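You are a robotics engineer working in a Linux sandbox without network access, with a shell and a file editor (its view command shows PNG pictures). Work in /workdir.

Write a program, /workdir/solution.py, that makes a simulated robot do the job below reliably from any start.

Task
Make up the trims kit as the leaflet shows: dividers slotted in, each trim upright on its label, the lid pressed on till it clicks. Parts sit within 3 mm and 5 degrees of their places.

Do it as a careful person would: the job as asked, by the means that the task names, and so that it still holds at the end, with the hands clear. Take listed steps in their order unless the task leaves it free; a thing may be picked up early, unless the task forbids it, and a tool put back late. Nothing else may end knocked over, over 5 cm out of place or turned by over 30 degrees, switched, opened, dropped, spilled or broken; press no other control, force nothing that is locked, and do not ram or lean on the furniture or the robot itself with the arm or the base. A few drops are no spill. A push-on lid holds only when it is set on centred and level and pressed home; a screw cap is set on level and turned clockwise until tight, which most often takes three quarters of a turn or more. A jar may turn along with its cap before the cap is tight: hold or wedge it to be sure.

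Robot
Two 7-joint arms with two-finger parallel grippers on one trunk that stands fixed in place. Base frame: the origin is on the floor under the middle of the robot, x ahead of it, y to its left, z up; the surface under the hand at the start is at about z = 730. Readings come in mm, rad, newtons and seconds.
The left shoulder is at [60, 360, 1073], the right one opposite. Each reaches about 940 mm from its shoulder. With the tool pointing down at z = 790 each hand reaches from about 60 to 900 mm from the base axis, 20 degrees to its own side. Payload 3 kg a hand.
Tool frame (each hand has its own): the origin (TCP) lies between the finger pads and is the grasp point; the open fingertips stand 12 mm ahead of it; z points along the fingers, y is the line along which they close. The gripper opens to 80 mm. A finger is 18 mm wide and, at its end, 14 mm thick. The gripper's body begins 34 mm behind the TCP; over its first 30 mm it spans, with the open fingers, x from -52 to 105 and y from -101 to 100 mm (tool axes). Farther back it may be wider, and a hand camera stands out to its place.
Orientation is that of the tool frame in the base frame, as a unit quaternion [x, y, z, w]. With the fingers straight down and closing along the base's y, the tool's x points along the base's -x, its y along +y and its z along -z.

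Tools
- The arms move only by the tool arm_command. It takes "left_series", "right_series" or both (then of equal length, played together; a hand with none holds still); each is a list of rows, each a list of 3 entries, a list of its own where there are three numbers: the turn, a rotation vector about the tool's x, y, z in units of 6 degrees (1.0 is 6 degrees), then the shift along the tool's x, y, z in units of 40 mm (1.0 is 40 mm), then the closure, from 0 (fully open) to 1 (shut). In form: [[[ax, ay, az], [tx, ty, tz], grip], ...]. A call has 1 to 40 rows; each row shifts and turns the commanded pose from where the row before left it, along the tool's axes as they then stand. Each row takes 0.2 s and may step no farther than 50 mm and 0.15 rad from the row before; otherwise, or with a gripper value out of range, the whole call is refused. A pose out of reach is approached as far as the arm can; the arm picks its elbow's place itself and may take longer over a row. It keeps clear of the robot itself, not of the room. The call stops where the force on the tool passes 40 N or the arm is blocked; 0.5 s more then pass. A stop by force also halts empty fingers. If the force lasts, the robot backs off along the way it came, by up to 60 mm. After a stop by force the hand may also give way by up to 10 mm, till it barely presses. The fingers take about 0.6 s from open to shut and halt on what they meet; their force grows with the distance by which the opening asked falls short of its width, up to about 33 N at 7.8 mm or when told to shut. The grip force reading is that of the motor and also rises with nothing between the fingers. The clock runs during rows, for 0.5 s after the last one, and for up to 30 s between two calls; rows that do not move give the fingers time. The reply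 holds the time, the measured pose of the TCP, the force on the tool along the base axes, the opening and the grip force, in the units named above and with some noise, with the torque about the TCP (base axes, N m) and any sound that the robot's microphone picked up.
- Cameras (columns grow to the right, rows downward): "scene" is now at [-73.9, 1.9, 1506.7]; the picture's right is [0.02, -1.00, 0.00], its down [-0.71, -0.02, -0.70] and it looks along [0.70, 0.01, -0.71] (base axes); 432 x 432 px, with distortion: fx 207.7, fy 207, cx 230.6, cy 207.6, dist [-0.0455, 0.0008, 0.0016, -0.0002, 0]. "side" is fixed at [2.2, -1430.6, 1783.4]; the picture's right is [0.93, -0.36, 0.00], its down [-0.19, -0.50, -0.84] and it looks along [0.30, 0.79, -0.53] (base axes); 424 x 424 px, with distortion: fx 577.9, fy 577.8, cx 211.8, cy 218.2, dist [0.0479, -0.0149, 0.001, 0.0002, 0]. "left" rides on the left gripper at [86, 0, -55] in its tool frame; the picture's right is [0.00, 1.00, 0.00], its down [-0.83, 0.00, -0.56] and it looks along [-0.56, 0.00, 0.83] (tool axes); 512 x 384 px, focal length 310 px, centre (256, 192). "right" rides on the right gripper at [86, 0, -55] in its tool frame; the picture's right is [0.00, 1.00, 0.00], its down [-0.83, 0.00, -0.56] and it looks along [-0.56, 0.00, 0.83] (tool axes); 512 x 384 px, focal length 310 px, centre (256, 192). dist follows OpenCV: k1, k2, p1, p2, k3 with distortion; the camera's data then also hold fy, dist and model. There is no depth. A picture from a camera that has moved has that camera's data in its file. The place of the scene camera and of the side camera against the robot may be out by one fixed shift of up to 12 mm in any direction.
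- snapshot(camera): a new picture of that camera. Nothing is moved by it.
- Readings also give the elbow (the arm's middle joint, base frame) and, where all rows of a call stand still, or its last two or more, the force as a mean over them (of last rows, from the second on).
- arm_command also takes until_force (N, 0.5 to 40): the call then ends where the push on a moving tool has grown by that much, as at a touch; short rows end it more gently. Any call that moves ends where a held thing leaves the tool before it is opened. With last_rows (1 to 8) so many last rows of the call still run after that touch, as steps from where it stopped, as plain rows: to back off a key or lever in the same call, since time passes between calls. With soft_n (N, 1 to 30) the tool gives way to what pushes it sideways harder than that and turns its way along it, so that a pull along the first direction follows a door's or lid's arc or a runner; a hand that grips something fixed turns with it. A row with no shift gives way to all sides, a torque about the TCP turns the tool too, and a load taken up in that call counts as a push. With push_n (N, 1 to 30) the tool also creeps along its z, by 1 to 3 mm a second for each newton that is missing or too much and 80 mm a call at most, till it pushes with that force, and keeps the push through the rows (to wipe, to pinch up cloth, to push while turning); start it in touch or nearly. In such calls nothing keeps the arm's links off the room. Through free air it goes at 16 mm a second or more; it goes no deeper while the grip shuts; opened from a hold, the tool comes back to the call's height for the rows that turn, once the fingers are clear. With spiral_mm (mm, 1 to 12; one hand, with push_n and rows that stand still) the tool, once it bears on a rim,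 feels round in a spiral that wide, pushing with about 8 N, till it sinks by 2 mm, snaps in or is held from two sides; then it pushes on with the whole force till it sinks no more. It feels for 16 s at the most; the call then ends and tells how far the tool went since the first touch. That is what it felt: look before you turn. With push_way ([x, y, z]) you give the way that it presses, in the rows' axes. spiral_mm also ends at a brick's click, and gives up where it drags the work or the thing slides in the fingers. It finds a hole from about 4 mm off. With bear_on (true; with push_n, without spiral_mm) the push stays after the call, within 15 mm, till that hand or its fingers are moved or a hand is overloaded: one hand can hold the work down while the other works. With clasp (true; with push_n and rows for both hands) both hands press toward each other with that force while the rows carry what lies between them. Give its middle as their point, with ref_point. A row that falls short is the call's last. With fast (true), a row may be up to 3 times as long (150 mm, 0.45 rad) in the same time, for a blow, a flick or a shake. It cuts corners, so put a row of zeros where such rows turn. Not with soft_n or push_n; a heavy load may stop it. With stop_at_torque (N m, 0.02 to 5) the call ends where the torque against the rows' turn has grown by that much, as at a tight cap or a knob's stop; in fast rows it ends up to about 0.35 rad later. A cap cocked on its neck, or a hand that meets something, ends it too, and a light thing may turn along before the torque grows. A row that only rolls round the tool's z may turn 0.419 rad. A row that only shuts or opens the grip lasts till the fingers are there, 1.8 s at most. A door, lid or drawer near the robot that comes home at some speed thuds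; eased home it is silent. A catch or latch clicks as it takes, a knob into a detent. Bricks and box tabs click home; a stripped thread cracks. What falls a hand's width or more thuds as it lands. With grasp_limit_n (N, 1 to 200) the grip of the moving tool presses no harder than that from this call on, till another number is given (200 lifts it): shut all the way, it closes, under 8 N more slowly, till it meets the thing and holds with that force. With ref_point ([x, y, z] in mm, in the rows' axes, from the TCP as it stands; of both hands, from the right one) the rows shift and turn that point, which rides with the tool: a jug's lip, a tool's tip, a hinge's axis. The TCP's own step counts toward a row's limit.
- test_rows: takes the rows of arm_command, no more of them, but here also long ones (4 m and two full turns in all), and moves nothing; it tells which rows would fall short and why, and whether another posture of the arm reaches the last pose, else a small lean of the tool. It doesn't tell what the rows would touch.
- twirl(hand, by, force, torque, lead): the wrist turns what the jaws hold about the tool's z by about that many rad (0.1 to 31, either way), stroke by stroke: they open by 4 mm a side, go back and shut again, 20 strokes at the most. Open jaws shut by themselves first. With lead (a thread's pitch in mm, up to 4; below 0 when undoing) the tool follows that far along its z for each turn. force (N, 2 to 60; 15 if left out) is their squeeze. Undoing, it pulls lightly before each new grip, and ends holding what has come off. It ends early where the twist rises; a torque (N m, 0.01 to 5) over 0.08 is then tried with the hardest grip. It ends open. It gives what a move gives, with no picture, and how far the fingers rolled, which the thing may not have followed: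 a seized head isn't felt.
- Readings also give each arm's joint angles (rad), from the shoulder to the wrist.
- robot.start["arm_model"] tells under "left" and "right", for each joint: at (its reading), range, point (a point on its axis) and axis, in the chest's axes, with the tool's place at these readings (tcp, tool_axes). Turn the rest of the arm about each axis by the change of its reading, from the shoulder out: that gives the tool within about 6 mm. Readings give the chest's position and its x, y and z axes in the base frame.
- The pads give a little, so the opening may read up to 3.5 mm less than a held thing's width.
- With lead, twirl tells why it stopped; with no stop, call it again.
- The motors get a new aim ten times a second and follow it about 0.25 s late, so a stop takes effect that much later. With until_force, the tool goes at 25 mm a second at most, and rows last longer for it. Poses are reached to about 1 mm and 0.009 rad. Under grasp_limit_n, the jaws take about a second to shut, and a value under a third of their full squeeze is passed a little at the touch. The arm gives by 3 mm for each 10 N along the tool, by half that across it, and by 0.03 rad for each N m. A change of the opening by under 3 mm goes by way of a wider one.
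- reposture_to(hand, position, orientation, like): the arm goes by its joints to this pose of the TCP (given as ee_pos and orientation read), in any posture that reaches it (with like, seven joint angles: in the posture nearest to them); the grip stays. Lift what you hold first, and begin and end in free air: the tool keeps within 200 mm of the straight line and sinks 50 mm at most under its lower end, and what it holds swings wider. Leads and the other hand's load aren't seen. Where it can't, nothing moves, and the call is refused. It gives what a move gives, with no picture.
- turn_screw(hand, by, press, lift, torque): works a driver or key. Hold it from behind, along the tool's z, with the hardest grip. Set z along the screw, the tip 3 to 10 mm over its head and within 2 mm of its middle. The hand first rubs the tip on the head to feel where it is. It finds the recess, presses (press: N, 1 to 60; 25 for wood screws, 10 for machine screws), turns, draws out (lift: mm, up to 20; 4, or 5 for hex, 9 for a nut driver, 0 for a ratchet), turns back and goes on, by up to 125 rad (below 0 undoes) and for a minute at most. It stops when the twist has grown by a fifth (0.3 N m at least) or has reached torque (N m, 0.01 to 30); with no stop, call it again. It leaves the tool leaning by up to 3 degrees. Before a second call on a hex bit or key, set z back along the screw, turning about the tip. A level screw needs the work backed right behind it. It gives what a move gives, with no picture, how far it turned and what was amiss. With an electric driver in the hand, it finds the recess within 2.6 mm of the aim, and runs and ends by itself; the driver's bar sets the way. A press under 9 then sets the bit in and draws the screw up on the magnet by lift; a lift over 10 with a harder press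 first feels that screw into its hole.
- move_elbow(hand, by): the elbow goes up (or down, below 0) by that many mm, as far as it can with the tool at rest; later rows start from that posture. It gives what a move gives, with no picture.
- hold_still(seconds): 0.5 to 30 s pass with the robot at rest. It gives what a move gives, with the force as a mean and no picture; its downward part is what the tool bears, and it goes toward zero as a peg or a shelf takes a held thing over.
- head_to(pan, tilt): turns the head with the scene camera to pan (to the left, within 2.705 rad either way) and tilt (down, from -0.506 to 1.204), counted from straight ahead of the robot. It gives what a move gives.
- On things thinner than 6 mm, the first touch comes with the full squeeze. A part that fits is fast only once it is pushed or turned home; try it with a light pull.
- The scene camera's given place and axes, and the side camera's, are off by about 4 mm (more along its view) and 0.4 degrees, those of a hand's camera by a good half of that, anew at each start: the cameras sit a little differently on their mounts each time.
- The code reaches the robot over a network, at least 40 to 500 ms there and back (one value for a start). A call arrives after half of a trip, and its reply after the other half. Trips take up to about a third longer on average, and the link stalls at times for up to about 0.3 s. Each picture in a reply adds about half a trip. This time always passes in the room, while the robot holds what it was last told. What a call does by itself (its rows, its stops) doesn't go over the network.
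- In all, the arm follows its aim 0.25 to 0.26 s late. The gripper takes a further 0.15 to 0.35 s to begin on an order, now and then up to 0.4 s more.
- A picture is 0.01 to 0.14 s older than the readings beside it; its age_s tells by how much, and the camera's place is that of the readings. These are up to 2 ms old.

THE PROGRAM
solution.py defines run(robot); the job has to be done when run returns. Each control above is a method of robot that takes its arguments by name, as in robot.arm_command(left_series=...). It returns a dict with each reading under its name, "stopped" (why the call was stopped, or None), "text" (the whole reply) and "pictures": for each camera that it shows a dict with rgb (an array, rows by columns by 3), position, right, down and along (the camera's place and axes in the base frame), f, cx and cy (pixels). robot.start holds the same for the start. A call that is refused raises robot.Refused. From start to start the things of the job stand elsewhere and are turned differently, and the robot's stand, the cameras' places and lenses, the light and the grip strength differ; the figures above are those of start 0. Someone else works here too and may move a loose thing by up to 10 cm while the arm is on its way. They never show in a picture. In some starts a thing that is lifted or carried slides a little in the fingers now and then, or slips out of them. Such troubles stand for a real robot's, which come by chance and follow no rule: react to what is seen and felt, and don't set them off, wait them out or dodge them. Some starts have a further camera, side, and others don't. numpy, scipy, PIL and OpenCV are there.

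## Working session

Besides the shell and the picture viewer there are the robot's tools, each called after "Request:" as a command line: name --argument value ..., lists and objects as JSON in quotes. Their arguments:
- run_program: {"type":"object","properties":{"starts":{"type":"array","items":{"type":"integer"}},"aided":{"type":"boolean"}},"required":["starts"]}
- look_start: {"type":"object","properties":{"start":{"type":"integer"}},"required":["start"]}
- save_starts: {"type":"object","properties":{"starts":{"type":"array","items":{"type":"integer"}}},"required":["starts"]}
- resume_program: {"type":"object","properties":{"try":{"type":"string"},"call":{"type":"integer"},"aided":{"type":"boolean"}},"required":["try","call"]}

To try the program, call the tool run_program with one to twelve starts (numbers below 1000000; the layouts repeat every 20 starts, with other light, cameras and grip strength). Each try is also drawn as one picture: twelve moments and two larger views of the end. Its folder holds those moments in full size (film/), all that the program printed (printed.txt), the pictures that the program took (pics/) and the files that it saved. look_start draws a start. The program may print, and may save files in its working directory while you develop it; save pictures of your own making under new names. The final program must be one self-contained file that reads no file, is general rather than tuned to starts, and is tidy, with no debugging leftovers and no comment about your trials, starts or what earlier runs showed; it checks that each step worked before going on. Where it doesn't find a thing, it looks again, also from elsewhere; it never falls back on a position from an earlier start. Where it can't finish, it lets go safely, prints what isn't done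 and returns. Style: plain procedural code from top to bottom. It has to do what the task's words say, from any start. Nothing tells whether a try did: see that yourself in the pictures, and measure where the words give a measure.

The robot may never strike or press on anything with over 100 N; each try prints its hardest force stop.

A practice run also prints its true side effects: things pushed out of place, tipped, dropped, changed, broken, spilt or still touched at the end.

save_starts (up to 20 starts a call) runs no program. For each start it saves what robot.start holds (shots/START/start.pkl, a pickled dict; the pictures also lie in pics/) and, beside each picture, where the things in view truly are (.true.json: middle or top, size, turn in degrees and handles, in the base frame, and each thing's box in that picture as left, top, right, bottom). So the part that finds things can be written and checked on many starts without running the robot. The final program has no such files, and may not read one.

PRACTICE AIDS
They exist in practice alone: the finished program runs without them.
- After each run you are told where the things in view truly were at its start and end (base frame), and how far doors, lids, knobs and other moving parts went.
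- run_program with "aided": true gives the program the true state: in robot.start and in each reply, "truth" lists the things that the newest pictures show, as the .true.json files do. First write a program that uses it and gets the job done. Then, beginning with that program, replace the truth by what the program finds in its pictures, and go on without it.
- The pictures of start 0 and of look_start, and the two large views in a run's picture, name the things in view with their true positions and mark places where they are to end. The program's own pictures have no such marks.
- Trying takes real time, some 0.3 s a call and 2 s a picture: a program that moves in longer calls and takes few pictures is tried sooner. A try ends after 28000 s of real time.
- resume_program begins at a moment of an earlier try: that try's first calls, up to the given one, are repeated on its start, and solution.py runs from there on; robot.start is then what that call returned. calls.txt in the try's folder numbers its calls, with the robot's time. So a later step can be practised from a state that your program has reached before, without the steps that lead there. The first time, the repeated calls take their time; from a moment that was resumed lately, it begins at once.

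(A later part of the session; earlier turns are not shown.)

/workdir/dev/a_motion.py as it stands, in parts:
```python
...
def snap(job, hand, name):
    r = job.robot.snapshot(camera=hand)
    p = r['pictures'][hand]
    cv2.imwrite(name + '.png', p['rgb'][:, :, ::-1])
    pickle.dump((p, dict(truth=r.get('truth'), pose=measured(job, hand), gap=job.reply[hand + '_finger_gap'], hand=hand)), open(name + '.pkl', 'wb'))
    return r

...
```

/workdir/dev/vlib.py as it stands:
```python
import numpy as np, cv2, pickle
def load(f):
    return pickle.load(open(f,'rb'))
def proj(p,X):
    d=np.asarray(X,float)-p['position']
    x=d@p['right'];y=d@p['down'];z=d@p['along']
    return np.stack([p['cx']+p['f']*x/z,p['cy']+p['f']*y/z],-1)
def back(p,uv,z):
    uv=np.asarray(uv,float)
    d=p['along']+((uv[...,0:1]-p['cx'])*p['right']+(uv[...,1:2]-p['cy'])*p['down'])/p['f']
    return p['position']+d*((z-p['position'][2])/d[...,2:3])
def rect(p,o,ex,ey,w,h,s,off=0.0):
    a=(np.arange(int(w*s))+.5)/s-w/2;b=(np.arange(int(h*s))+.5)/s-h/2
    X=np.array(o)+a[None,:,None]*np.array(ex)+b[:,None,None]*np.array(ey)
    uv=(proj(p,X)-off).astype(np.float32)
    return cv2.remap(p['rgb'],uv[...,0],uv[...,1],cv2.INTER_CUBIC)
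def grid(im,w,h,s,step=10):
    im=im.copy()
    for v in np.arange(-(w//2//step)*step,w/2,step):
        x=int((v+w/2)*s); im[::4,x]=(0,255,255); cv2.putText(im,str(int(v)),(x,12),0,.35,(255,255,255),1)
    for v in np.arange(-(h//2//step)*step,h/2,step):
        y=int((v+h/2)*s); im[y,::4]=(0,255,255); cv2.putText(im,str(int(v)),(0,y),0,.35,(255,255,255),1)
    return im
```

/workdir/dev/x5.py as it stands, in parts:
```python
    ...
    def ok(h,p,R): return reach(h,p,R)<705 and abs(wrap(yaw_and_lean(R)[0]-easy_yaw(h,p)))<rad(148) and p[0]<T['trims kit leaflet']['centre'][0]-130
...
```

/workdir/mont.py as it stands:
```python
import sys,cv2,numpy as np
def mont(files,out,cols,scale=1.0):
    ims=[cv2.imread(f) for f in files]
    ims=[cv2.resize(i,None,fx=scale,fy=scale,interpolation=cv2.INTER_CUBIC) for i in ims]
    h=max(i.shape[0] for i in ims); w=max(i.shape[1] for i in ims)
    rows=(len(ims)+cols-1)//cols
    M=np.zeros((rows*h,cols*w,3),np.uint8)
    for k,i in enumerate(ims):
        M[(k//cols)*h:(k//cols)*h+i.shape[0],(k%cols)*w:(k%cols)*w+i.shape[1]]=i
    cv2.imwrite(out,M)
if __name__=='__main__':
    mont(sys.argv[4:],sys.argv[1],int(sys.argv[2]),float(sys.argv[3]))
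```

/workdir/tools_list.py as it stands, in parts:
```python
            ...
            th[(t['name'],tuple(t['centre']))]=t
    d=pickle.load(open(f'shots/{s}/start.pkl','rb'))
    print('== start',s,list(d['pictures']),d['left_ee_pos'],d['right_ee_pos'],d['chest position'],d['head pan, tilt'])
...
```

Request:
run_program --starts '[21,22,25,26,27,33]' --aided true

```text
start 21: the program ran to its end; ended at 62 s after 37 calls; force stops 0; side effects: none; picture: runs/006_start21/film.png
truly, at the start (base frame, mm): trims case middle [678.0, -40.0, 756.0], turned -90.0 degrees; long divider middle [608.0, -355.0, 758.0], turned -90.0 degrees; short divider middle [641.0, -295.0, 758.0], turned -90.0 degrees; short divider middle [671.0, -415.0, 758.0], turned -90.0 degrees; short divider middle [701.0, -295.0, 758.0], turned -90.0 degrees; small white spool middle [477.0, -11.0, 749.0], turned 143.0 degrees; small red spool middle [900.0, 219.0, 744.0], turned 96.0 degrees; small blue spool middle [455.0, 289.0, 749.0], turned -62.0 degrees; needle tube middle [813.0, -42.0, 749.0], turned 152.0 degrees; elastic roll middle [729.0, 438.0, 745.0], turned -57.0 degrees; size label roll middle [793.0, 96.0, 745.0], turned 112.0 degrees; orange button pot middle [690.0, 195.0, 756.0], turned 93.0 degrees; press stud tin middle [548.0, -106.0, 744.0], turned 76.0 degrees; trims case lid middle [801.0, -355.0, 752.0], turned -90.0 degrees; small pink spool middle [609.0, 284.0, 757.0], turned -87.0 degrees; purple button pot middle [681.0, 355.0, 756.0], turned -87.0 degrees
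truly, at the end (base frame, mm): trims case middle [678.0, -40.0, 756.0], turned -90.0 degrees; long divider middle [608.0, -355.0, 758.0], turned -90.0 degrees; short divider middle [641.0, -295.0, 758.0], turned -90.0 degrees; short divider middle [671.0, -415.0, 758.0], turned -90.0 degrees; short divider middle [701.0, -295.0, 758.0], turned -90.0 degrees; small white spool middle [477.0, -11.0, 749.0], turned 143.0 degrees; small red spool middle [900.0, 219.0, 744.0], turned 96.0 degrees; small blue spool middle [455.0, 289.0, 749.0], turned -62.0 degrees; needle tube middle [813.0, -42.0, 749.0], turned 152.0 degrees; elastic roll middle [729.0, 438.0, 745.0], turned -57.0 degrees; size label roll middle [793.0, 96.0, 745.0], turned 112.0 degrees; orange button pot middle [690.0, 195.0, 756.0], turned 93.0 degrees; press stud tin middle [548.0, -106.0, 744.0], turned 76.0 degrees; trims case lid middle [801.0, -355.0, 752.0], turned -90.0 degrees; purple button pot middle [681.0, 355.0, 756.0], turned -87.0 degrees; trims kit parts board middle [716.0, 255.0, 734.0], turned -87.0 degrees
glide r 19.8 [673.7 -32.5 863.3] err [0.1 0.7 0.1] [-0.1  0.1  0.2] F [-0.5, 0.8, 0.7] gap 80.1 0.1  
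glide r 23.7 [670.  -42.9 882.5] err [ 0.7  0.3 -0.6] [ 0.1  0.1 -0.3] F [0.8, 0.4, 0.2] gap 80.1 0.1  
glide r 27.6 [679.5 -48.5 863.3] err [0.6 0.2 0.3] [-0.1 -0.1  0. ] F [0.4, 0.6, 0.0] gap 80.1 0.1  
glide r 31.6 [694.8 -40.  848.2] err [-0.3  1.2 -0. ] [ 0.   0.1 -0.1] F [-0.5, 0.4, -0.4] gap 80.1 0.1  
glide r 35.8 [ 653.  -334.8  904. ] err [-0.1  0.9 -0.1] [ 0.1  0.2 -0.1] F [0.5, 0.6, -0.4] gap 80.1 0.1  
glide r 40.1 [ 752.  -355.   895.4] err [ 0.7  0.  -0.9] [ 0.2  0.1 -0.1] F [0.5, -0.1, 0.4] gap 80.1 0.1  
glide r 46.5 [ 548. -106.  809.] err [-0.2  0.4 -2.2] [-0.1  0.2 -0.3] F [-0.5, -0.5, -0.4] gap 80.1 0.0  
glide r 48.6 [477. -11. 814.] err [-0.4  1.2 -0.9] [-0.1  0.  -0.5] F [0.7, -0.3, 0.5] gap 80.1 0.1  
glide l 56.5 [793.  96. 810.] err [ 0.2 -0.3 -1.4] [ 0.2 -0.1  0.1] F [0.6, 0.0, -0.8] gap 80.1 0.0  
glide l 59.0 [863.5 208.4 825.6] err [ 0.8 -0.6 -1. ] [-0.2  0.2 -0. ] F [0.7, 0.4, 0.4] gap 80.1 0.2  
glide l 61.9 [729. 438. 810.] err [ 0.5 -1.2  1.1] [-0.   0.1  0. ] F [-0.5, -0.5, 0.9] gap 80.1 0.2

start 22: the program ran to its end; ended at 58 s after 37 calls; force stops 0; side effects: none; picture: runs/006_start22/film.png
truly, at the start (base frame, mm): trims case middle [693.0, -205.0, 756.0], turned 22.0 degrees; long divider middle [608.0, -505.0, 758.0], turned -90.0 degrees; short divider middle [641.0, -445.0, 758.0], turned -90.0 degrees; short divider middle [671.0, -565.0, 758.0], turned -90.0 degrees; short divider middle [701.0, -445.0, 758.0], turned -90.0 degrees; small white spool middle [824.0, 95.0, 757.0], turned -92.0 degrees; small red spool middle [568.0, -51.0, 749.0], turned 7.0 degrees; small blue spool middle [866.0, 171.0, 757.0], turned -63.0 degrees; needle tube middle [557.0, 31.0, 741.0], turned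 -91.0 degrees; elastic roll middle [472.0, 51.0, 745.0], turned 22.0 degrees; size label roll middle [782.0, -4.0, 753.0], turned -179.0 degrees; orange button pot middle [760.0, 190.0, 756.0], turned 170.0 degrees; press stud tin middle [508.0, -115.0, 744.0], turned 104.0 degrees; trims case lid middle [879.0, -567.0, 752.0], turned -6.0 degrees; small pink spool middle [628.0, 159.0, 757.0], turned -90.0 degrees; trims kit parts board middle [733.0, 125.0, 734.0], turned -90.0 degrees
truly, at the end (base frame, mm): trims case middle [693.0, -205.0, 756.0], turned 22.0 degrees; long divider middle [608.0, -505.0, 758.0], turned -90.0 degrees; short divider middle [641.0, -445.0, 758.0], turned -90.0 degrees; short divider middle [671.0, -565.0, 758.0], turned -90.0 degrees; short divider middle [701.0, -445.0, 758.0], turned -90.0 degrees; small white spool middle [824.0, 95.0, 757.0], turned -92.0 degrees; small red spool middle [568.0, -51.0, 749.0], turned 7.0 degrees; small blue spool middle [866.0, 171.0, 757.0], turned -63.0 degrees; needle tube middle [557.0, 31.0, 741.0], turned -91.0 degrees; elastic roll middle [472.0, 51.0, 745.0], turned 22.0 degrees; size label roll middle [782.0, -4.0, 753.0], turned -179.0 degrees; orange button pot middle [760.0, 190.0, 756.0], turned 170.0 degrees; press stud tin middle [508.0, -115.0, 744.0], turned 104.0 degrees; trims case lid middle [879.0, -567.0, 752.0], turned -6.0 degrees; trims kit parts board middle [733.0, 125.0, 734.0], turned -90.0 degrees; purple button pot middle [703.0, 227.0, 756.0], turned -90.0 degrees
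glide r 17.3 [ 688.7 -197.5  863.3] err [ 1.  -0.1 -0.9] [-0.1  0.1  0.2] F [-0.3, -0.4, 0.3] gap 79.7 0.1  
glide r 20.9 [ 685.  -207.9  882.5] err [-0.4  0.1 -0.7] [ 0.1  0.2 -0.2] F [0.0, 0.7, 0.5] gap 79.7 0.0  
glide r 24.6 [ 694.5 -213.5  863.3] err [ 0.3  0.  -0.7] [-0.1 -0.1  0.2] F [-0.6, 0.7, -1.0] gap 79.7 0.0  
glide r 28.3 [ 709.8 -205.   848.2] err [ 0.6  0.8 -0.4] [-0.  -0.2  0.2] F [-0.2, 0.8, 0.6] gap 79.7 0.1  
glide r 32.4 [ 653.  -484.8  904. ] err [ 0.  -0.3 -0. ] [0.3 0.  0.1] F [0.2, 0.0, 0.2] gap 79.7 0.0  
glide r 36.4 [ 830.  -567.   895.4] err [ 0.3  1.  -0.6] [ 0.2 -0.1 -0.1] F [-0.7, 0.8, 0.2] gap 79.7 0.1  
glide r 43.5 [ 508. -115.  809.] err [-0.4  1.   0. ] [-0.2  0.  -0.3] F [0.7, 0.0, -0.2] gap 79.7 0.0  
glide l 50.9 [557.  31. 806.] err [-0.2  0.1  0.5] [0.2 0.2 0.2] F [0.4, 0.3, -0.1] gap 79.8 0.1  
glide l 52.8 [472.  51. 810.] err [ 1.5 -0.8 -0.4] [-0.2 -0.3  0.2] F [0.0, 0.2, -1.0] gap 79.8 0.1  
glide l 55.8 [798.6  84.6 815.9] err [ 0.7 -0.4 -1.1] [-0.1  0.   0.4] F [0.1, -1.1, -0.1] gap 79.8 0.0  
glide l 57.7 [842.  157.6 815.9] err [-0.1 -0.3  0.3] [-0.1 -0.2  0.2] F [0.3, 0.3, 0.9] gap 79.8 0.1

start 25: the program ran to its end; ended at 63 s after 37 calls; force stops 0; side effects: none; picture: runs/006_start25/film.png
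truly, at the start (base frame, mm): trims case middle [727.0, -210.0, 756.0], turned -90.0 degrees; long divider middle [658.0, -505.0, 758.0], turned -90.0 degrees; short divider middle [691.0, -445.0, 758.0], turned -90.0 degrees; short divider middle [721.0, -565.0, 758.0], turned -90.0 degrees; short divider middle [751.0, -445.0, 758.0], turned -90.0 degrees; small white spool middle [869.0, -146.0, 749.0], turned -54.0 degrees; small red spool middle [491.0, 48.0, 749.0], turned 89.0 degrees; small blue spool middle [800.0, 106.0, 757.0], turned -8.0 degrees; needle tube middle [615.0, -217.0, 749.0], turned 122.0 degrees; elastic roll middle [850.0, -210.0, 745.0], turned -42.0 degrees; size label roll middle [587.0, 185.0, 745.0], turned 82.0 degrees; orange button pot middle [661.0, -24.0, 752.0], turned -26.0 degrees; press stud tin middle [675.0, 334.0, 744.0], turned -87.0 degrees; trims case lid middle [851.0, -505.0, 752.0], turned -90.0 degrees; small pink spool middle [678.0, 159.0, 757.0], turned -90.0 degrees; purple button pot middle [753.0, 227.0, 756.0], turned -90.0 degrees
truly, at the end (base frame, mm): trims case middle [727.0, -210.0, 756.0], turned -90.0 degrees; long divider middle [658.0, -505.0, 758.0], turned -90.0 degrees; short divider middle [691.0, -445.0, 758.0], turned -90.0 degrees; short divider middle [721.0, -565.0, 758.0], turned -90.0 degrees; short divider middle [751.0, -445.0, 758.0], turned -90.0 degrees; small white spool middle [869.0, -146.0, 749.0], turned -54.0 degrees; small red spool middle [491.0, 48.0, 749.0], turned 89.0 degrees; small blue spool middle [800.0, 106.0, 757.0], turned -8.0 degrees; needle tube middle [615.0, -217.0, 749.0], turned 122.0 degrees; elastic roll middle [850.0, -210.0, 745.0], turned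 -42.0 degrees; size label roll middle [587.0, 185.0, 745.0], turned 82.0 degrees; orange button pot middle [661.0, -24.0, 752.0], turned -26.0 degrees; press stud tin middle [675.0, 334.0, 744.0], turned -87.0 degrees; trims case lid middle [851.0, -505.0, 752.0], turned -90.0 degrees; purple button pot middle [753.0, 227.0, 756.0], turned -90.0 degrees; small pink spool middle [678.0, 159.0, 757.0], turned -90.0 degrees
glide r 19.3 [ 722.7 -202.5  863.3] err [-1.4 -0.1  0.3] [-0.1 -0.   0. ] F [0.5, -0.7, 0.1] gap 80.0 0.0  
glide r 23.0 [ 719.  -212.9  882.5] err [0.3 0.4 0.5] [ 0.1 -0.1 -0.3] F [0.4, 0.3, 0.2] gap 80.0 0.1  
glide r 26.7 [ 728.5 -218.5  863.3] err [-0.2  0.   0.4] [ 0.  -0.2  0.1] F [0.2, -0.5, -0.2] gap 80.0 0.1  
glide r 30.5 [ 743.8 -210.   848.2] err [-0.5  0.7 -0. ] [-0.1 -0.  -0. ] F [0.7, -0.3, -0.8] gap 80.0 0.1  
glide r 34.6 [ 703.  -484.8  904. ] err [ 0.3 -0.4  0.5] [ 0.  -0.1  0.1] F [0.6, -0.4, -0.6] gap 80.0 0.0  
glide r 38.7 [ 802.  -505.   895.4] err [0.5 0.8 0.4] [ 0.2 -0.1 -0.2] F [1.1, 0.8, -0.6] gap 80.0 0.0  
glide r 45.6 [ 843.9 -157.2  807.9] err [ 1.9  0.4 -0.8] [-0.2  0.  -0.1] F [-0.9, -0.1, -0.5] gap 80.0 0.1  
glide r 49.3 [661. -24. 817.] err [ 0.9 -0.9 -0.3] [0.2 0.2 0.1] F [-0.2, -0.6, -0.4] gap 80.0 0.2  
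glide l 56.6 [491.  48. 814.] err [ 3.1 -2.4 -1.4] [ 0.   0.3 -0.1] F [0.5, 0.5, 0.5] gap 80.0 0.1  
glide l 58.9 [587. 185. 810.] err [ 1.7  0.4 -0.1] [-0.2 -0.2 -0. ] F [0.6, 0.3, 0.0] gap 80.0 0.0  
glide l 63.1 [675. 334. 809.] err [ 0.1 -0.8 -1. ] [-0.1  0.1 -0.2] F [-0.4, -0.6, 0.1] gap 80.0 0.0

start 26: the program ran to its end; ended at 68 s after 37 calls; force stops 0; side effects: none; picture: runs/006_start26/film.png
truly, at the start (base frame, mm): trims case middle [428.0, -88.0, 756.0], turned -10.0 degrees; long divider middle [558.0, -405.0, 758.0], turned -90.0 degrees; short divider middle [591.0, -345.0, 758.0], turned -90.0 degrees; short divider middle [621.0, -465.0, 758.0], turned -90.0 degrees; short divider middle [651.0, -345.0, 758.0], turned -90.0 degrees; small white spool middle [450.0, 227.0, 749.0], turned 79.0 degrees; small red spool middle [601.0, 421.0, 749.0], turned 109.0 degrees; small blue spool middle [422.0, 124.0, 749.0], turned 102.0 degrees; needle tube middle [481.0, 33.0, 749.0], turned 2.0 degrees; elastic roll middle [526.0, 285.0, 750.0], turned -20.0 degrees; size label roll middle [821.0, 195.0, 753.0], turned -67.0 degrees; orange button pot middle [733.0, 374.0, 752.0], turned 86.0 degrees; press stud tin middle [764.0, 104.0, 752.0], turned 135.0 degrees; trims case lid middle [817.0, -437.0, 752.0], turned -20.0 degrees; small pink spool middle [578.0, 259.0, 757.0], turned -90.0 degrees; purple button pot middle [653.0, 327.0, 756.0], turned -90.0 degrees
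truly, at the end (base frame, mm): trims case middle [428.0, -88.0, 756.0], turned -10.0 degrees; long divider middle [558.0, -405.0, 758.0], turned -90.0 degrees; short divider middle [591.0, -345.0, 758.0], turned -90.0 degrees; short divider middle [621.0, -465.0, 758.0], turned -90.0 degrees; short divider middle [651.0, -345.0, 758.0], turned -90.0 degrees; small white spool middle [450.0, 227.0, 749.0], turned 79.0 degrees; small red spool middle [601.0, 421.0, 749.0], turned 109.0 degrees; small blue spool middle [422.0, 124.0, 749.0], turned 102.0 degrees; needle tube middle [481.0, 33.0, 749.0], turned 2.0 degrees; elastic roll middle [526.0, 285.0, 750.0], turned -20.0 degrees; size label roll middle [821.0, 195.0, 753.0], turned -67.0 degrees; orange button pot middle [733.0, 374.0, 752.0], turned 86.0 degrees; press stud tin middle [764.0, 104.0, 752.0], turned 135.0 degrees; trims case lid middle [817.0, -437.0, 752.0], turned -20.0 degrees; purple button pot middle [653.0, 327.0, 756.0], turned -90.0 degrees; trims kit parts board middle [683.0, 225.0, 734.0], turned -90.0 degrees
glide r 22.3 [423.7 -80.5 863.3] err [-1.1  1.3  0.4] [-0.3 -0.2  0.1] F [0.6, -0.2, -0.2] gap 80.1 0.0  
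glide r 26.5 [420.  -90.9 882.5] err [ 0.5  0.6 -1.1] [-0.2 -0.1 -0.1] F [0.7, 0.1, 0.3] gap 80.1 0.0  
glide r 30.7 [429.5 -96.5 863.3] err [ 1.1  0.3 -1.4] [ 0. -0.  0.] F [0.2, -0.7, -0.8] gap 80.1 0.0  
glide r 35.0 [444.8 -88.  848.2] err [ 1.2  1.  -0.3] [0.2 0.1 0. ] F [-0.1, -0.5, -0.1] gap 80.1 0.1  
glide r 39.6 [ 603.  -384.8  904. ] err [0.3 0.5 0.6] [ 0.1  0.2 -0.1] F [-1.0, -0.6, 0.0] gap 80.1 0.1  
glide r 44.2 [ 768.  -437.   895.4] err [-0.9  1.1  0.1] [-0.2  0.   0. ] F [0.1, -0.2, -0.2] gap 80.1 0.2  
glide l 52.4 [764. 104. 817.] err [-0.9 -0.3 -2.2] [0.3 0.  0. ] F [0.2, 0.7, -0.8] gap 80.1 0.1  
glide l 56.0 [450. 227. 814.] err [-0.7 -2.  -0.6] [-0.1 -0.1 -0.1] F [-0.1, -0.7, 0.3] gap 80.1 0.1  
glide l 59.6 [526. 285. 815.] err [ 0.  -1.1 -1. ] [-0.1  0.2 -0.3] F [-0.2, 0.1, 0.5] gap 80.1 0.0  
glide l 62.2 [653. 327. 821.] err [-0.1  0.  -0.7] [-0.1 -0.1 -0.3] F [-0.2, -0.2, 0.8] gap 80.1 0.0  
glide l 67.6 [733. 374. 817.] err [ 0.1 -1.1 -0.5] [0. 0. 0.] F [-0.7, 0.3, -0.1] gap 80.1 0.0

start 27: the program ran to its end; ended at 69 s after 37 calls; force stops 0; side effects: none; picture: runs/006_start27/film.png
truly, at the start (base frame, mm): trims case middle [643.0, -93.0, 756.0], turned -82.0 degrees; long divider middle [558.0, -405.0, 758.0], turned -90.0 degrees; short divider middle [591.0, -345.0, 758.0], turned -90.0 degrees; short divider middle [621.0, -465.0, 758.0], turned -90.0 degrees; short divider middle [651.0, -345.0, 758.0], turned -90.0 degrees; small white spool middle [564.0, 47.0, 744.0], turned 7.0 degrees; small red spool middle [489.0, 393.0, 749.0], turned -19.0 degrees; small blue spool middle [741.0, 134.0, 757.0], turned -171.0 degrees; needle tube middle [501.0, -94.0, 749.0], turned -67.0 degrees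; elastic roll middle [552.0, 182.0, 753.0], turned 102.0 degrees; size label roll middle [444.0, -194.0, 745.0], turned 40.0 degrees; orange button pot middle [431.0, 125.0, 748.0], turned 1.0 degrees; press stud tin middle [623.0, 258.0, 752.0], turned -94.0 degrees; trims case lid middle [751.0, -405.0, 752.0], turned -90.0 degrees; small pink spool middle [578.0, 259.0, 757.0], turned -90.0 degrees; purple button pot middle [653.0, 327.0, 756.0], turned -90.0 degrees
truly, at the end (base frame, mm): trims case middle [643.0, -93.0, 756.0], turned -82.0 degrees; long divider middle [558.0, -405.0, 758.0], turned -90.0 degrees; short divider middle [591.0, -345.0, 758.0], turned -90.0 degrees; short divider middle [621.0, -465.0, 758.0], turned -90.0 degrees; short divider middle [651.0, -345.0, 758.0], turned -90.0 degrees; small white spool middle [564.0, 47.0, 744.0], turned 7.0 degrees; small red spool middle [489.0, 393.0, 749.0], turned -19.0 degrees; small blue spool middle [741.0, 134.0, 757.0], turned -171.0 degrees; needle tube middle [501.0, -94.0, 749.0], turned -67.0 degrees; elastic roll middle [552.0, 182.0, 753.0], turned 102.0 degrees; size label roll middle [444.0, -194.0, 745.0], turned 40.0 degrees; orange button pot middle [431.0, 125.0, 748.0], turned 1.0 degrees; press stud tin middle [623.0, 258.0, 752.0], turned -94.0 degrees; trims case lid middle [751.0, -405.0, 752.0], turned -90.0 degrees; purple button pot middle [653.0, 327.0, 756.0], turned -90.0 degrees; small pink spool middle [578.0, 259.0, 757.0], turned -90.0 degrees
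glide r 20.1 [638.7 -85.5 863.3] err [-1.  -1.6 -0.5] [0.2 0.1 0. ] F [-0.2, -0.4, -0.1] gap 80.3 0.0  
glide r 24.0 [635.  -95.9 882.5] err [-0.9 -0.5 -0.3] [-0.2  0.  -0.1] F [-0.4, -0.1, -0.3] gap 80.3 0.0  
glide r 27.9 [ 644.5 -101.5  863.3] err [-0.2 -0.4 -0.3] [ 0.  -0.2  0.1] F [0.4, -0.8, -0.1] gap 80.3 0.0  
glide r 31.9 [659.8 -93.  848.2] err [-0.1  0.1  0.1] [-0.  -0.2  0. ] F [0.7, 0.1, -0.1] gap 80.3 0.1  
glide r 36.2 [ 603.  -384.8  904. ] err [-0.1 -0.  -0.1] [ 0.  -0.3 -0. ] F [-0.1, -0.8, 0.7] gap 80.3 0.0  
glide r 40.5 [ 702.  -405.   895.4] err [-0.8  0.1  0.9] [ 0.   0.  -0.1] F [0.4, 0.8, -0.1] gap 80.3 0.1  
glide r 46.5 [501. -94. 814.] err [0.5 0.4 0.4] [-0.1 -0.1 -0.1] F [-0.5, 0.0, 0.6] gap 80.3 0.0  
glide l 53.9 [564.  47. 809.] err [ 0.4  0.3 -1.1] [ 0.1 -0.2  0.3] F [0.4, 0.9, -0.6] gap 79.9 0.1  
glide l 59.0 [741. 134. 822.] err [-0.4 -0.2  0.5] [-0.1  0.2  0.2] F [0.0, 0.1, -0.6] gap 79.9 0.0  
glide l 63.1 [623. 258. 817.] err [ 0.5 -1.5 -1.4] [-0.2 -0.3  0. ] F [-0.9, -0.3, 0.4] gap 79.9 0.0  
glide l 68.8 [653. 327. 821.] err [ 0.  -2.2 -0.4] [-0.2 -0.  -0.4] F [0.0, 0.4, -0.3] gap 79.9 0.1

start 33: the program ran to its end; ended at 74 s after 37 calls; force stops 0; side effects: none; picture: runs/006_start33/film.png
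truly, at the start (base frame, mm): trims case middle [658.0, 11.0, 756.0], turned -38.0 degrees; long divider middle [558.0, -305.0, 758.0], turned -90.0 degrees; short divider middle [591.0, -245.0, 758.0], turned -90.0 degrees; short divider middle [621.0, -365.0, 758.0], turned -90.0 degrees; short divider middle [651.0, -245.0, 758.0], turned -90.0 degrees; small white spool middle [724.0, 147.0, 744.0], turned -14.0 degrees; small red spool middle [644.0, 564.0, 749.0], turned -135.0 degrees; small blue spool middle [365.0, 233.0, 749.0], turned 165.0 degrees; needle tube middle [696.0, 309.0, 757.0], turned -73.0 degrees; elastic roll middle [739.0, 426.0, 753.0], turned -167.0 degrees; size label roll middle [472.0, 132.0, 745.0], turned -20.0 degrees; orange button pot middle [483.0, 192.0, 748.0], turned -82.0 degrees; press stud tin middle [451.0, 289.0, 744.0], turned -167.0 degrees; trims case lid middle [814.0, -372.0, 750.0], turned -159.0 degrees; small pink spool middle [578.0, 359.0, 757.0], turned -90.0 degrees; purple button pot middle [653.0, 427.0, 756.0], turned -90.0 degrees
truly, at the end (base frame, mm): trims case middle [658.0, 11.0, 756.0], turned -38.0 degrees; long divider middle [558.0, -305.0, 758.0], turned -90.0 degrees; short divider middle [591.0, -245.0, 758.0], turned -90.0 degrees; short divider middle [621.0, -365.0, 758.0], turned -90.0 degrees; short divider middle [651.0, -245.0, 758.0], turned -90.0 degrees; small white spool middle [724.0, 147.0, 744.0], turned -14.0 degrees; small red spool middle [644.0, 564.0, 749.0], turned -135.0 degrees; small blue spool middle [365.0, 233.0, 749.0], turned 165.0 degrees; needle tube middle [696.0, 309.0, 757.0], turned -73.0 degrees; elastic roll middle [739.0, 426.0, 753.0], turned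 -167.0 degrees; size label roll middle [472.0, 132.0, 745.0], turned -20.0 degrees; orange button pot middle [425.0, 231.0, 748.0], turned -82.0 degrees; press stud tin middle [451.0, 289.0, 744.0], turned -167.0 degrees; trims case lid middle [814.0, -372.0, 750.0], turned -159.0 degrees; purple button pot middle [653.0, 427.0, 756.0], turned -90.0 degrees; trims kit parts board middle [683.0, 325.0, 734.0], turned -90.0 degrees
glide r 24.9 [653.7  18.5 863.3] err [-0.1 -0.2 -0.9] [-0.2  0.   0.1] F [0.9, -0.1, -0.7] gap 80.1 0.1  
glide r 29.3 [650.    8.1 882.5] err [ 0.8 -0.1 -0. ] [-0.1  0.2 -0.1] F [-0.2, 0.2, 0.1] gap 80.1 0.0  
glide r 33.8 [659.5   2.5 863.3] err [ 0.8  0.2 -0.1] [-0.1  0.2 -0.2] F [-0.3, 0.5, 0.2] gap 80.1 0.1  
glide r 38.2 [674.8  11.  848.2] err [ 0.   0.9 -0.5] [ 0.1 -0.2 -0.2] F [-0.3, 0.5, 1.0] gap 80.1 0.0  
glide r 43.1 [ 603.  -284.8  904. ] err [0.8 0.6 0.1] [0.  0.  0.1] F [0.9, 0.1, -1.1] gap 80.1 0.0  
glide r 47.9 [ 765.  -372.   893.4] err [-0.4  0.  -0.8] [ 0.2  0.  -0.1] F [0.0, -0.1, -0.4] gap 80.1 0.0  
glide l 55.9 [472. 132. 810.] err [ 0.1 -0.2  0.2] [-0.  -0.2  0.2] F [0.0, 0.3, 0.5] gap 80.1 0.1  
glide l 59.4 [724. 147. 809.] err [ 0.9 -0.7  0.7] [0.1 0.1 0. ] F [-0.1, -0.3, 0.2] gap 80.1 0.2  
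glide l 65.1 [483. 192. 813.] err [ 0.6  0.2 -0.3] [-0.1 -0.2 -0.1] F [-0.3, 0.2, -0.1] gap 80.1 0.1  
glide l 67.8 [451. 289. 809.] err [0.  0.  0.1] [ 0.  -0.2  0. ] F [-0.1, 0.0, 0.1] gap 80.1 0.0  
glide l 73.7 [739. 426. 818.] err [ 0.3 -0.1 -1.5] [-0.3 -0.2 -0.2] F [-0.9, 0.8, 0.3] gap 80.1 0.1
```

```bash
cd /workdir; ls runs; ls -la --time-style=full-iso runs/*/film.png
```

```text
002_start0
003_start0
004_start1
005_start1
006_start21
006_start22
006_start25
006_start26
006_start27
006_start33
-rw-r--r-- 1 agent agent  961441 1970-01-01 00:00:00.000000000 +0000 runs/002_start0/film.png
-rw-r--r-- 1 agent agent 1061924 1970-01-01 00:00:00.000000000 +0000 runs/003_start0/film.png
-rw-r--r-- 1 agent agent 1227587 1970-01-01 00:00:00.000000000 +0000 runs/004_start1/film.png
-rw-r--r-- 1 agent agent 1169546 1970-01-01 00:00:00.000000000 +0000 runs/005_start1/film.png
-rw-r--r-- 1 agent agent 1063834 1970-01-01 00:00:00.000000000 +0000 runs/006_start21/film.png
-rw-r--r-- 1 agent agent 1061515 1970-01-01 00:00:00.000000000 +0000 runs/006_start22/film.png
-rw-r--r-- 1 agent agent 1078423 1970-01-01 00:00:00.000000000 +0000 runs/006_start25/film.png
-rw-r--r-- 1 agent agent 1116838 1970-01-01 00:00:00.000000000 +0000 runs/006_start26/film.png
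-rw-r--r-- 1 agent agent 1098196 1970-01-01 00:00:00.000000000 +0000 runs/006_start27/film.png
-rw-r--r-- 1 agent agent 1128578 1970-01-01 00:00:00.000000000 +0000 runs/006_start33/film.png
```

```bash
cd /workdir; d=runs/006_start25; python3 mont.py v/a.png 4 1 $d/s{0r,1r,0l,1l,3r,2r,3l,2l}.png $d/{d0r,l0r,c0r,c1r}.png; python3 - <<'E'
import glob,cv2,numpy as np
fs=sorted(glob.glob('/workdir/runs/006_start*/t[0-9]?.png'))
ims=[cv2.imread(f)[110:330,146:366] for f in fs]
cv2.imwrite('/workdir/v/b.png',np.vstack([np.hstack(ims[i:i+8]+[ims[0]*0]*(8-len(ims[i:i+8]))) for i in range(0,len(ims),8)]))
E
```

```text
(no output)
```

View /workdir/v/a.png

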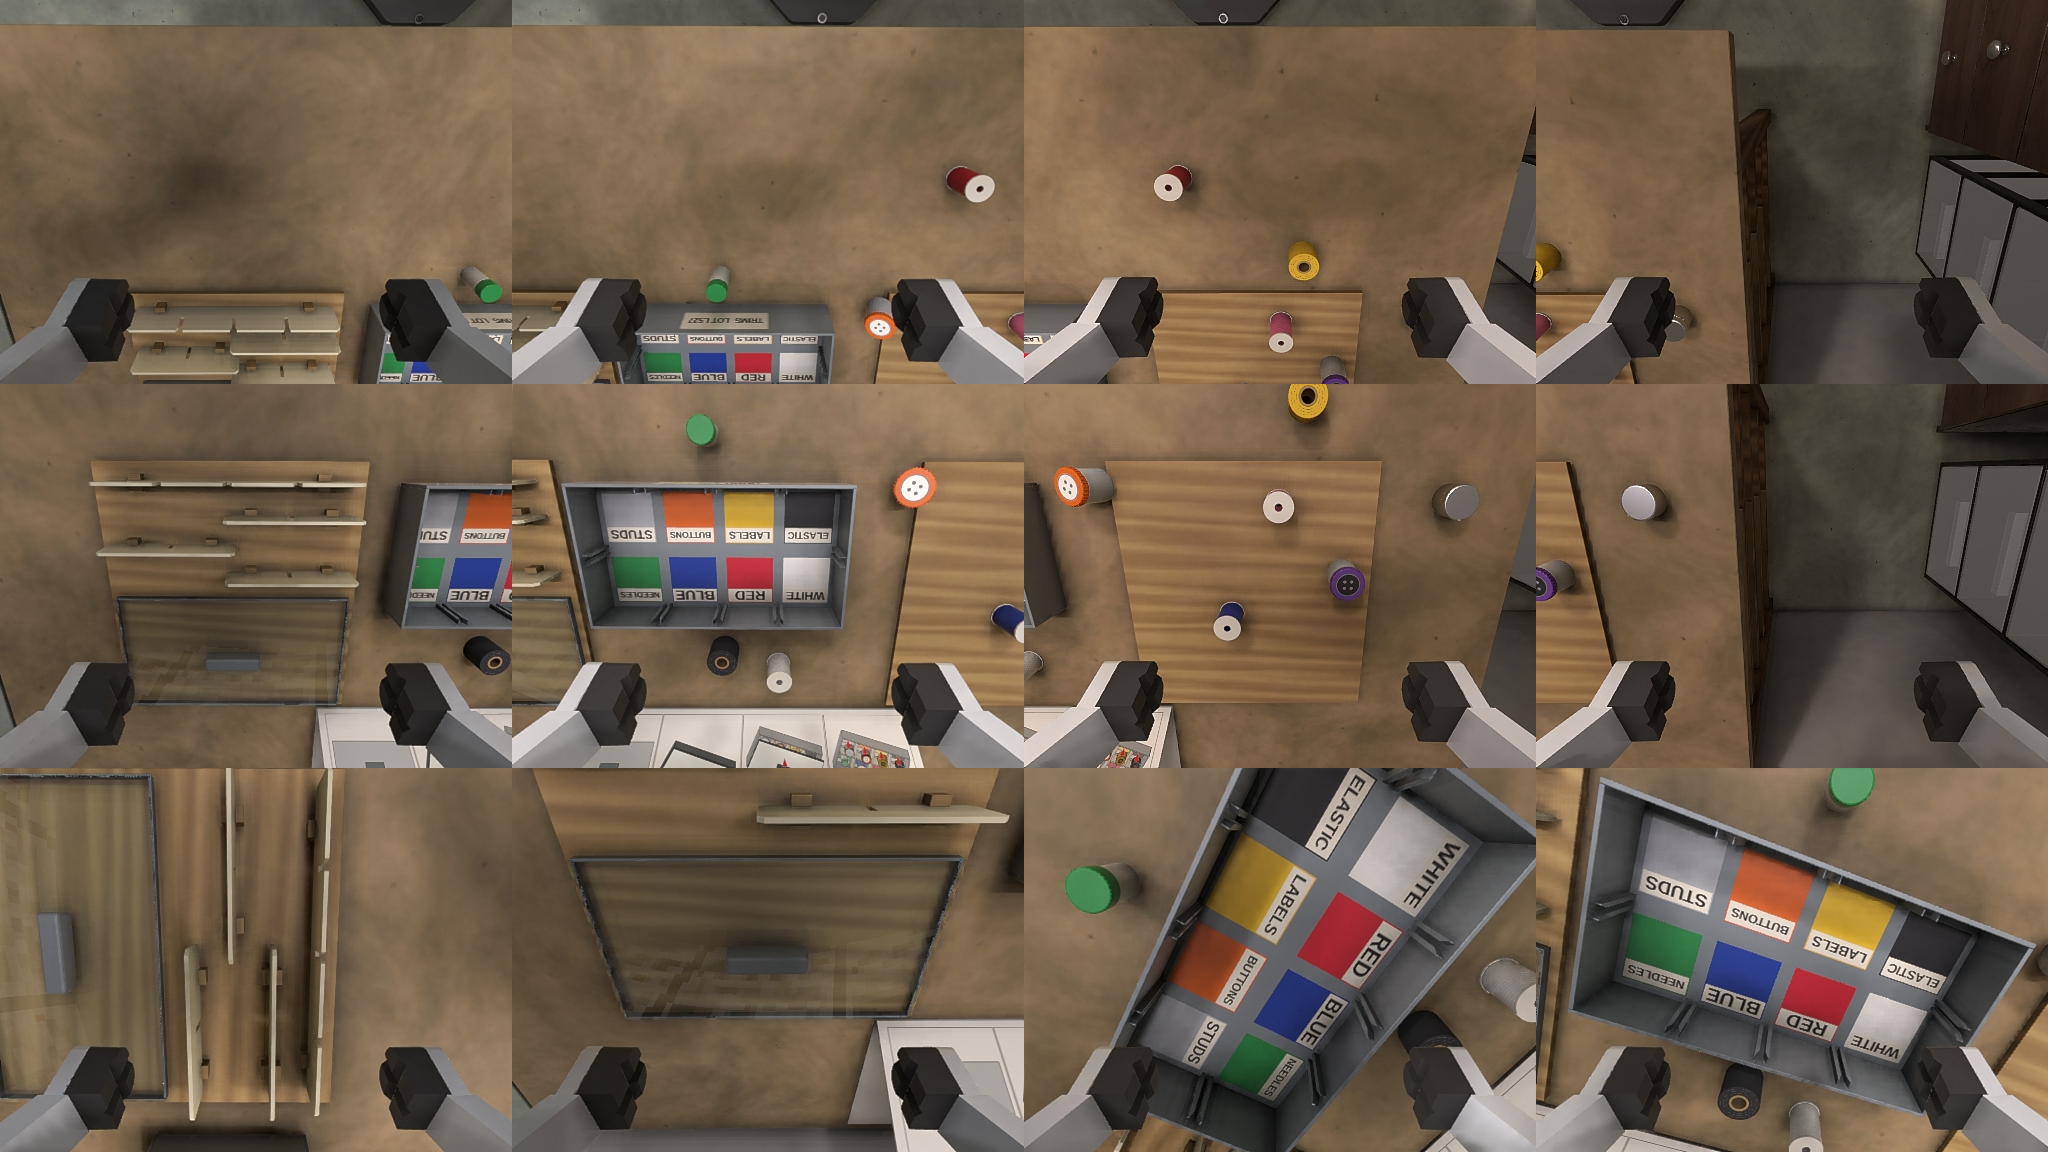

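View /workdir/v/b.png

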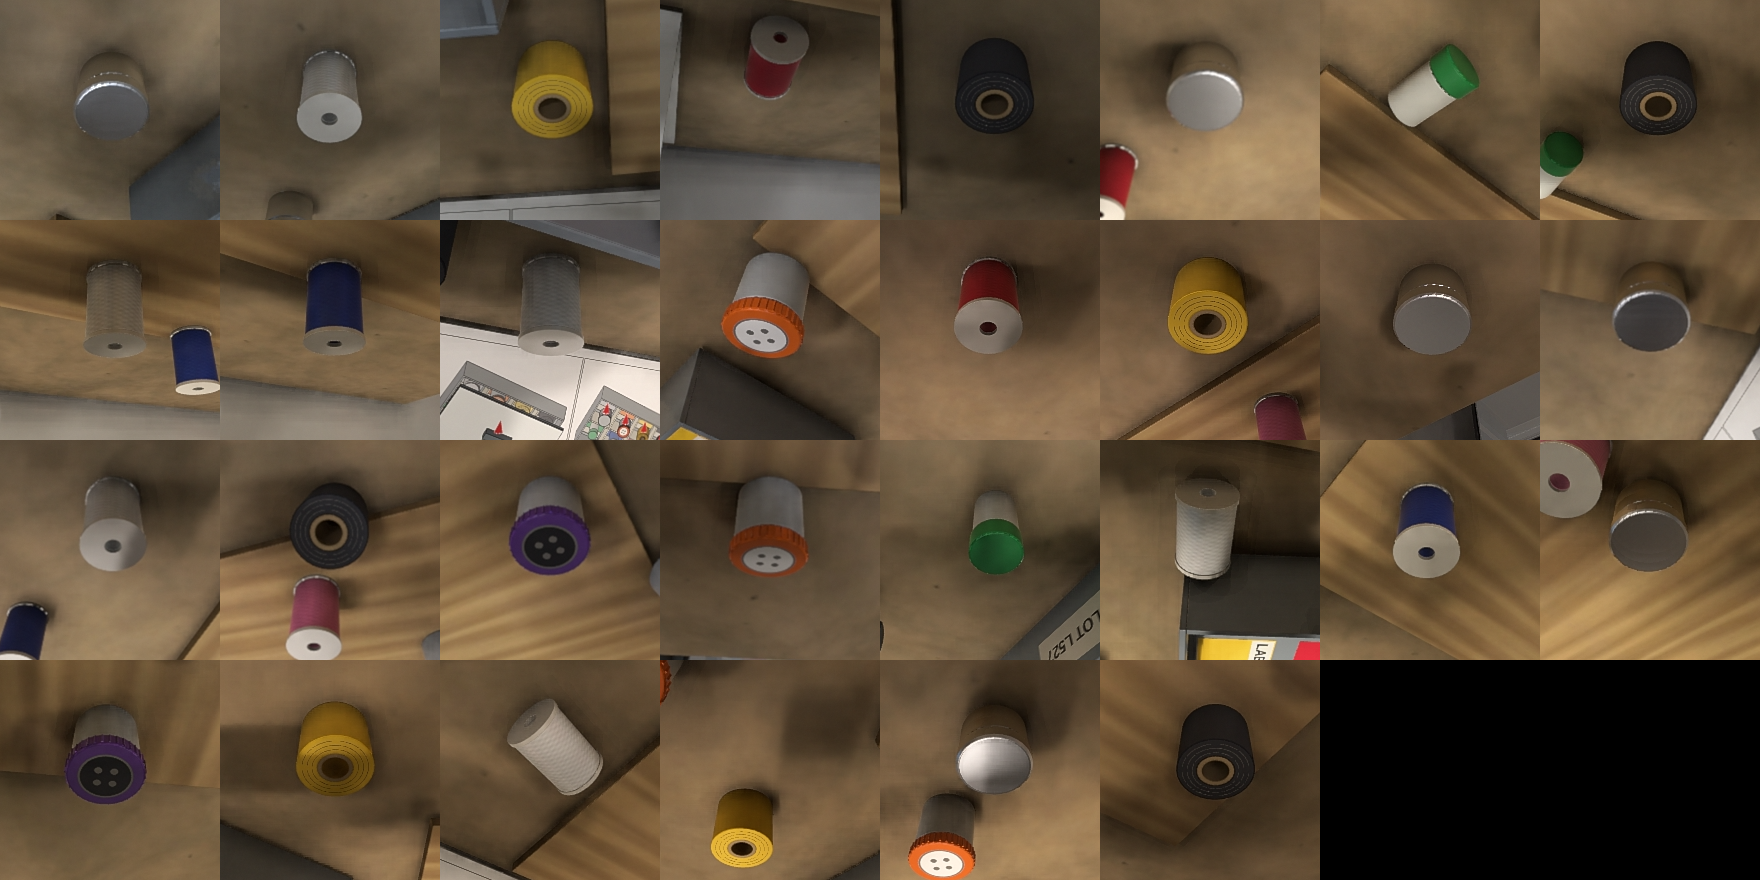

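```bash
cd /workdir; cat > dev/stats.py <<'E'
import sys,glob; sys.path.insert(0,'dev')
from vlib import *
import matplotlib; matplotlib.use('Agg')
E
python3 -c "import matplotlib; print('mpl')"; cat > dev/stats.py <<'E'
import sys,glob,json; sys.path.insert(0,'dev')
from vlib import *
np.set_printoptions(suppress=True,precision=2,linewidth=150)
def feat(rgb):
    g=np.log(cv2.GaussianBlur(rgb.astype(np.float32),(0,0),.7)+6)
    return np.dstack([g.mean(2),g[...,0]-g[...,1],g[...,2]-(g[...,0]+g[...,1])/2])
S={}
def add(k,v): S.setdefault(k,[]).append(v)
def samp(p,F,X):
    uv=proj(p,X); ok=(uv[:,0]>3)&(uv[:,0]<508)&(uv[:,1]>3)&(uv[:,1]<272)
    if not ok.all(): return None
    return np.median(F[uv[:,1].astype(int),uv[:,0].astype(int)],0)
groups=[]
for d in sorted(glob.glob('runs/006_*')):
    for h in 'rl':
        groups.append([(f,)+(lambda a:(a[0],a[1]['truth']))(load(f)) for f in sorted(glob.glob(d+'/*[0-9]%s.pkl'%h))])
for s in range(20):
    d=load(f'shots/{s}/start.pkl')
    for h in('left','right'): groups.append([('s/s0',d['pictures'][h],json.load(open(f'shots/{s}/pics/000_{h}.true.json'))['things'])])
for g in groups:
    W=[]
    for f,p,T in g:
        if '/s' not in f[-9:]: continue
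        F=feat(p['rgb']); v,u=np.mgrid[4:270:6,4:512:6]; X=back(p,np.dstack([u,v]),730); w=F[v,u]
        m=(w[...,2]<-.15)&(w[...,0]>3.6)&(abs(X[...,1])<520)&(X[...,0]>330)&(X[...,0]<560+100*(len(g)==1)); W.append(w[m])
    W=np.vstack(W); wood=np.median(W,0); add('wood abs',wood)
    for f,p,T in g:
        F=feat(p['rgb'])-wood; Q=F[:270].reshape(-1,3); m=np.hypot(Q[:,1],Q[:,2])<.15
        if m.sum()<3000: continue
        F[...,0]-=np.median(Q[m,0]); add('wood in pic',np.median(Q[m],0))
        for t in T:
            c=np.array(t['centre']);n=t['name'];r=t['size'][0]/2;hh=t['size'][2]/2
            def put(k,X):
                v=samp(p,F,np.array(X))
                if v is not None: add(k,v)
            if any(w in n for w in('spool','tube','roll','pot','tin')) and t['tilt']==0:
                a=np.arange(12)*np.pi/6; put(n+' top' if 'spool' not in n else 'spool top',c+np.c_[np.cos(a)*r*.75,np.sin(a)*r*.75,0*a+hh])
                v=p['position']-c; b=np.arctan2(v[1],v[0])+np.linspace(-.6,.6,7)
                if np.hypot(*v[:2])/v[2]>.45: put(n+' side',c+np.c_[np.cos(b)*r*.9,np.sin(b)*r*.9,0*b-3])
            if n=='trims case':
                y=np.radians(t['yaw']);ex=np.array([np.cos(y),np.sin(y),0]);ey=np.array([-ex[1],ex[0],0]); o=c*[1,1,0]+[0,0,736]
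                if np.hypot(*(p['position']-o)[:2])<110:
                    for k,(x,yy) in dict(white=(-91,25),red=(-30,25),blue=(30,25),green=(91,25),black=(-91,-35),yellow=(-30,-35),orange=(30,-35),grey=(91,-35),floor=(0,0),floor2=(30,0)).items(): put('label '+k,[o+ex*x+ey*yy])
            if n=='trims case lid': put('handle',[c+[0,0,12]])
            if n=='long divider' and p['position'][0]<c[0]-80: put('divider side',[c+[0,30,5],c+[0,-30,5]]); put('board',[c+[-14,k,-20] for k in range(-60,60,10)])
for k in sorted(S):
    a=np.array(S[k]); print('%-26s'%k,'%3d'%len(a),*[np.percentile(a[:,i],[3,50,97]) for i in range(3)])
E
python3 dev/stats.py
```

```text
board                       25 [-0.32 -0.03  0.14] [0.01 0.03 0.05] [-0.15 -0.1  -0.07]
divider side                23 [0.02 0.18 0.33] [-0.08 -0.08 -0.06] [0.08 0.11 0.14]
elastic roll side           28 [-1.52 -1.1  -0.42] [-0.19 -0.1  -0.04] [0.18 0.3  0.39]
elastic roll top            23 [-1.04 -0.58 -0.32] [-0.14 -0.12 -0.05] [0.15 0.32 0.36]
handle                      25 [-0.2   0.15  0.36] [-0.21 -0.19 -0.18] [0.37 0.38 0.42]
label black                 22 [-1.03 -0.65 -0.14] [-0.15 -0.14 -0.12] [0.34 0.36 0.37]
label blue                  28 [-0.78 -0.4   0.18] [-0.48 -0.41 -0.3 ] [0.99 1.2  1.28]
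label floor                 28 [-0.2   0.15  0.69] [-0.2  -0.19 -0.18] [0.37 0.38 0.4 ]
label floor2                28 [-0.3   0.12  0.53] [-0.21 -0.19 -0.18] [0.37 0.38 0.4 ]
label green                 22 [-0.81 -0.34  0.17] [-0.98 -0.9  -0.74] [0.2  0.21 0.23]
label grey                  24 [-0.12  0.2   0.51] [-0.17 -0.16 -0.15] [0.35 0.37 0.38]
label orange                28 [-0.52 -0.13  0.16] [0.48 0.53 0.58] [-0.8  -0.58 -0.41]
label red                   28 [-0.61 -0.21  0.44] [0.8  0.99 1.19] [-0.1  -0.07 -0.02]
label white                 22 [0.32 0.55 1.22] [-0.15 -0.14 -0.13] [0.3  0.3  0.32]
label yellow                28 [-0.2   0.08  0.49] [0.02 0.05 0.07] [-0.89 -0.76 -0.61]
needle tube side            32 [-0.51  0.05  0.29] [-0.15 -0.12 -0.05] [0.08 0.21 0.26]
needle tube top             29 [-0.53 -0.18  0.03] [-1.07 -0.97 -0.55] [0.   0.19 0.23]
orange button pot side      17 [-0.44  0.01  0.14] [-0.17 -0.14 -0.07] [0.15 0.3  0.35]
orange button pot top       17 [-0.08  0.18  0.38] [0.17 0.35 0.45] [-0.47 -0.25 -0.03]
press stud tin side         35 [-0.68 -0.34 -0.16] [-0.02  0.01  0.07] [-0.19 -0.03  0.05]
press stud tin top          33 [-0.3   0.08  0.5 ] [-0.17 -0.14 -0.09] [0.24 0.31 0.38]
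purple button pot side      17 [-0.67 -0.09  0.15] [-0.15 -0.11 -0.04] [0.1  0.25 0.32]
purple button pot top       19 [-0.51 -0.22  0.07] [0.06 0.11 0.23] [0.41 0.69 0.78]
size label roll side        27 [-0.74 -0.32 -0.07] [0.03 0.09 0.16] [-1.17 -0.93 -0.57]
size label roll top         23 [-0.29  0.2   0.38] [0.   0.03 0.06] [-0.88 -0.74 -0.56]
small blue spool side       22 [-1.03 -0.71 -0.6 ] [-0.38 -0.31 -0.18] [0.79 1.11 1.19]
small pink spool side       21 [-0.69 -0.25 -0.06] [0.44 0.51 0.55] [0.02 0.22 0.25]
small red spool side        15 [-1.   -0.78 -0.5 ] [0.94 1.09 1.24] [-0.28 -0.23 -0.22]
small white spool side      22 [-0.34 -0.08  0.35] [-0.14 -0.09 -0.05] [0.1  0.19 0.28]
spool top                   80 [0.22 0.61 0.78] [-0.16 -0.13 -0.1 ] [0.21 0.28 0.33]
wood abs                    52 [4.45 4.71 4.91] [0.1  0.17 0.23] [-0.48 -0.37 -0.28]
wood in pic                154 [0. 0. 0.] [-0.01  0.    0.03] [-0.07 -0.01  0.02]Traceback (most recent call last):
  File "<string>", line 1, in <module>
    import matplotlib; print('mpl')
    ^^^^^^^^^^^^^^^^^
ModuleNotFoundError: No module named 'matplotlib'
```

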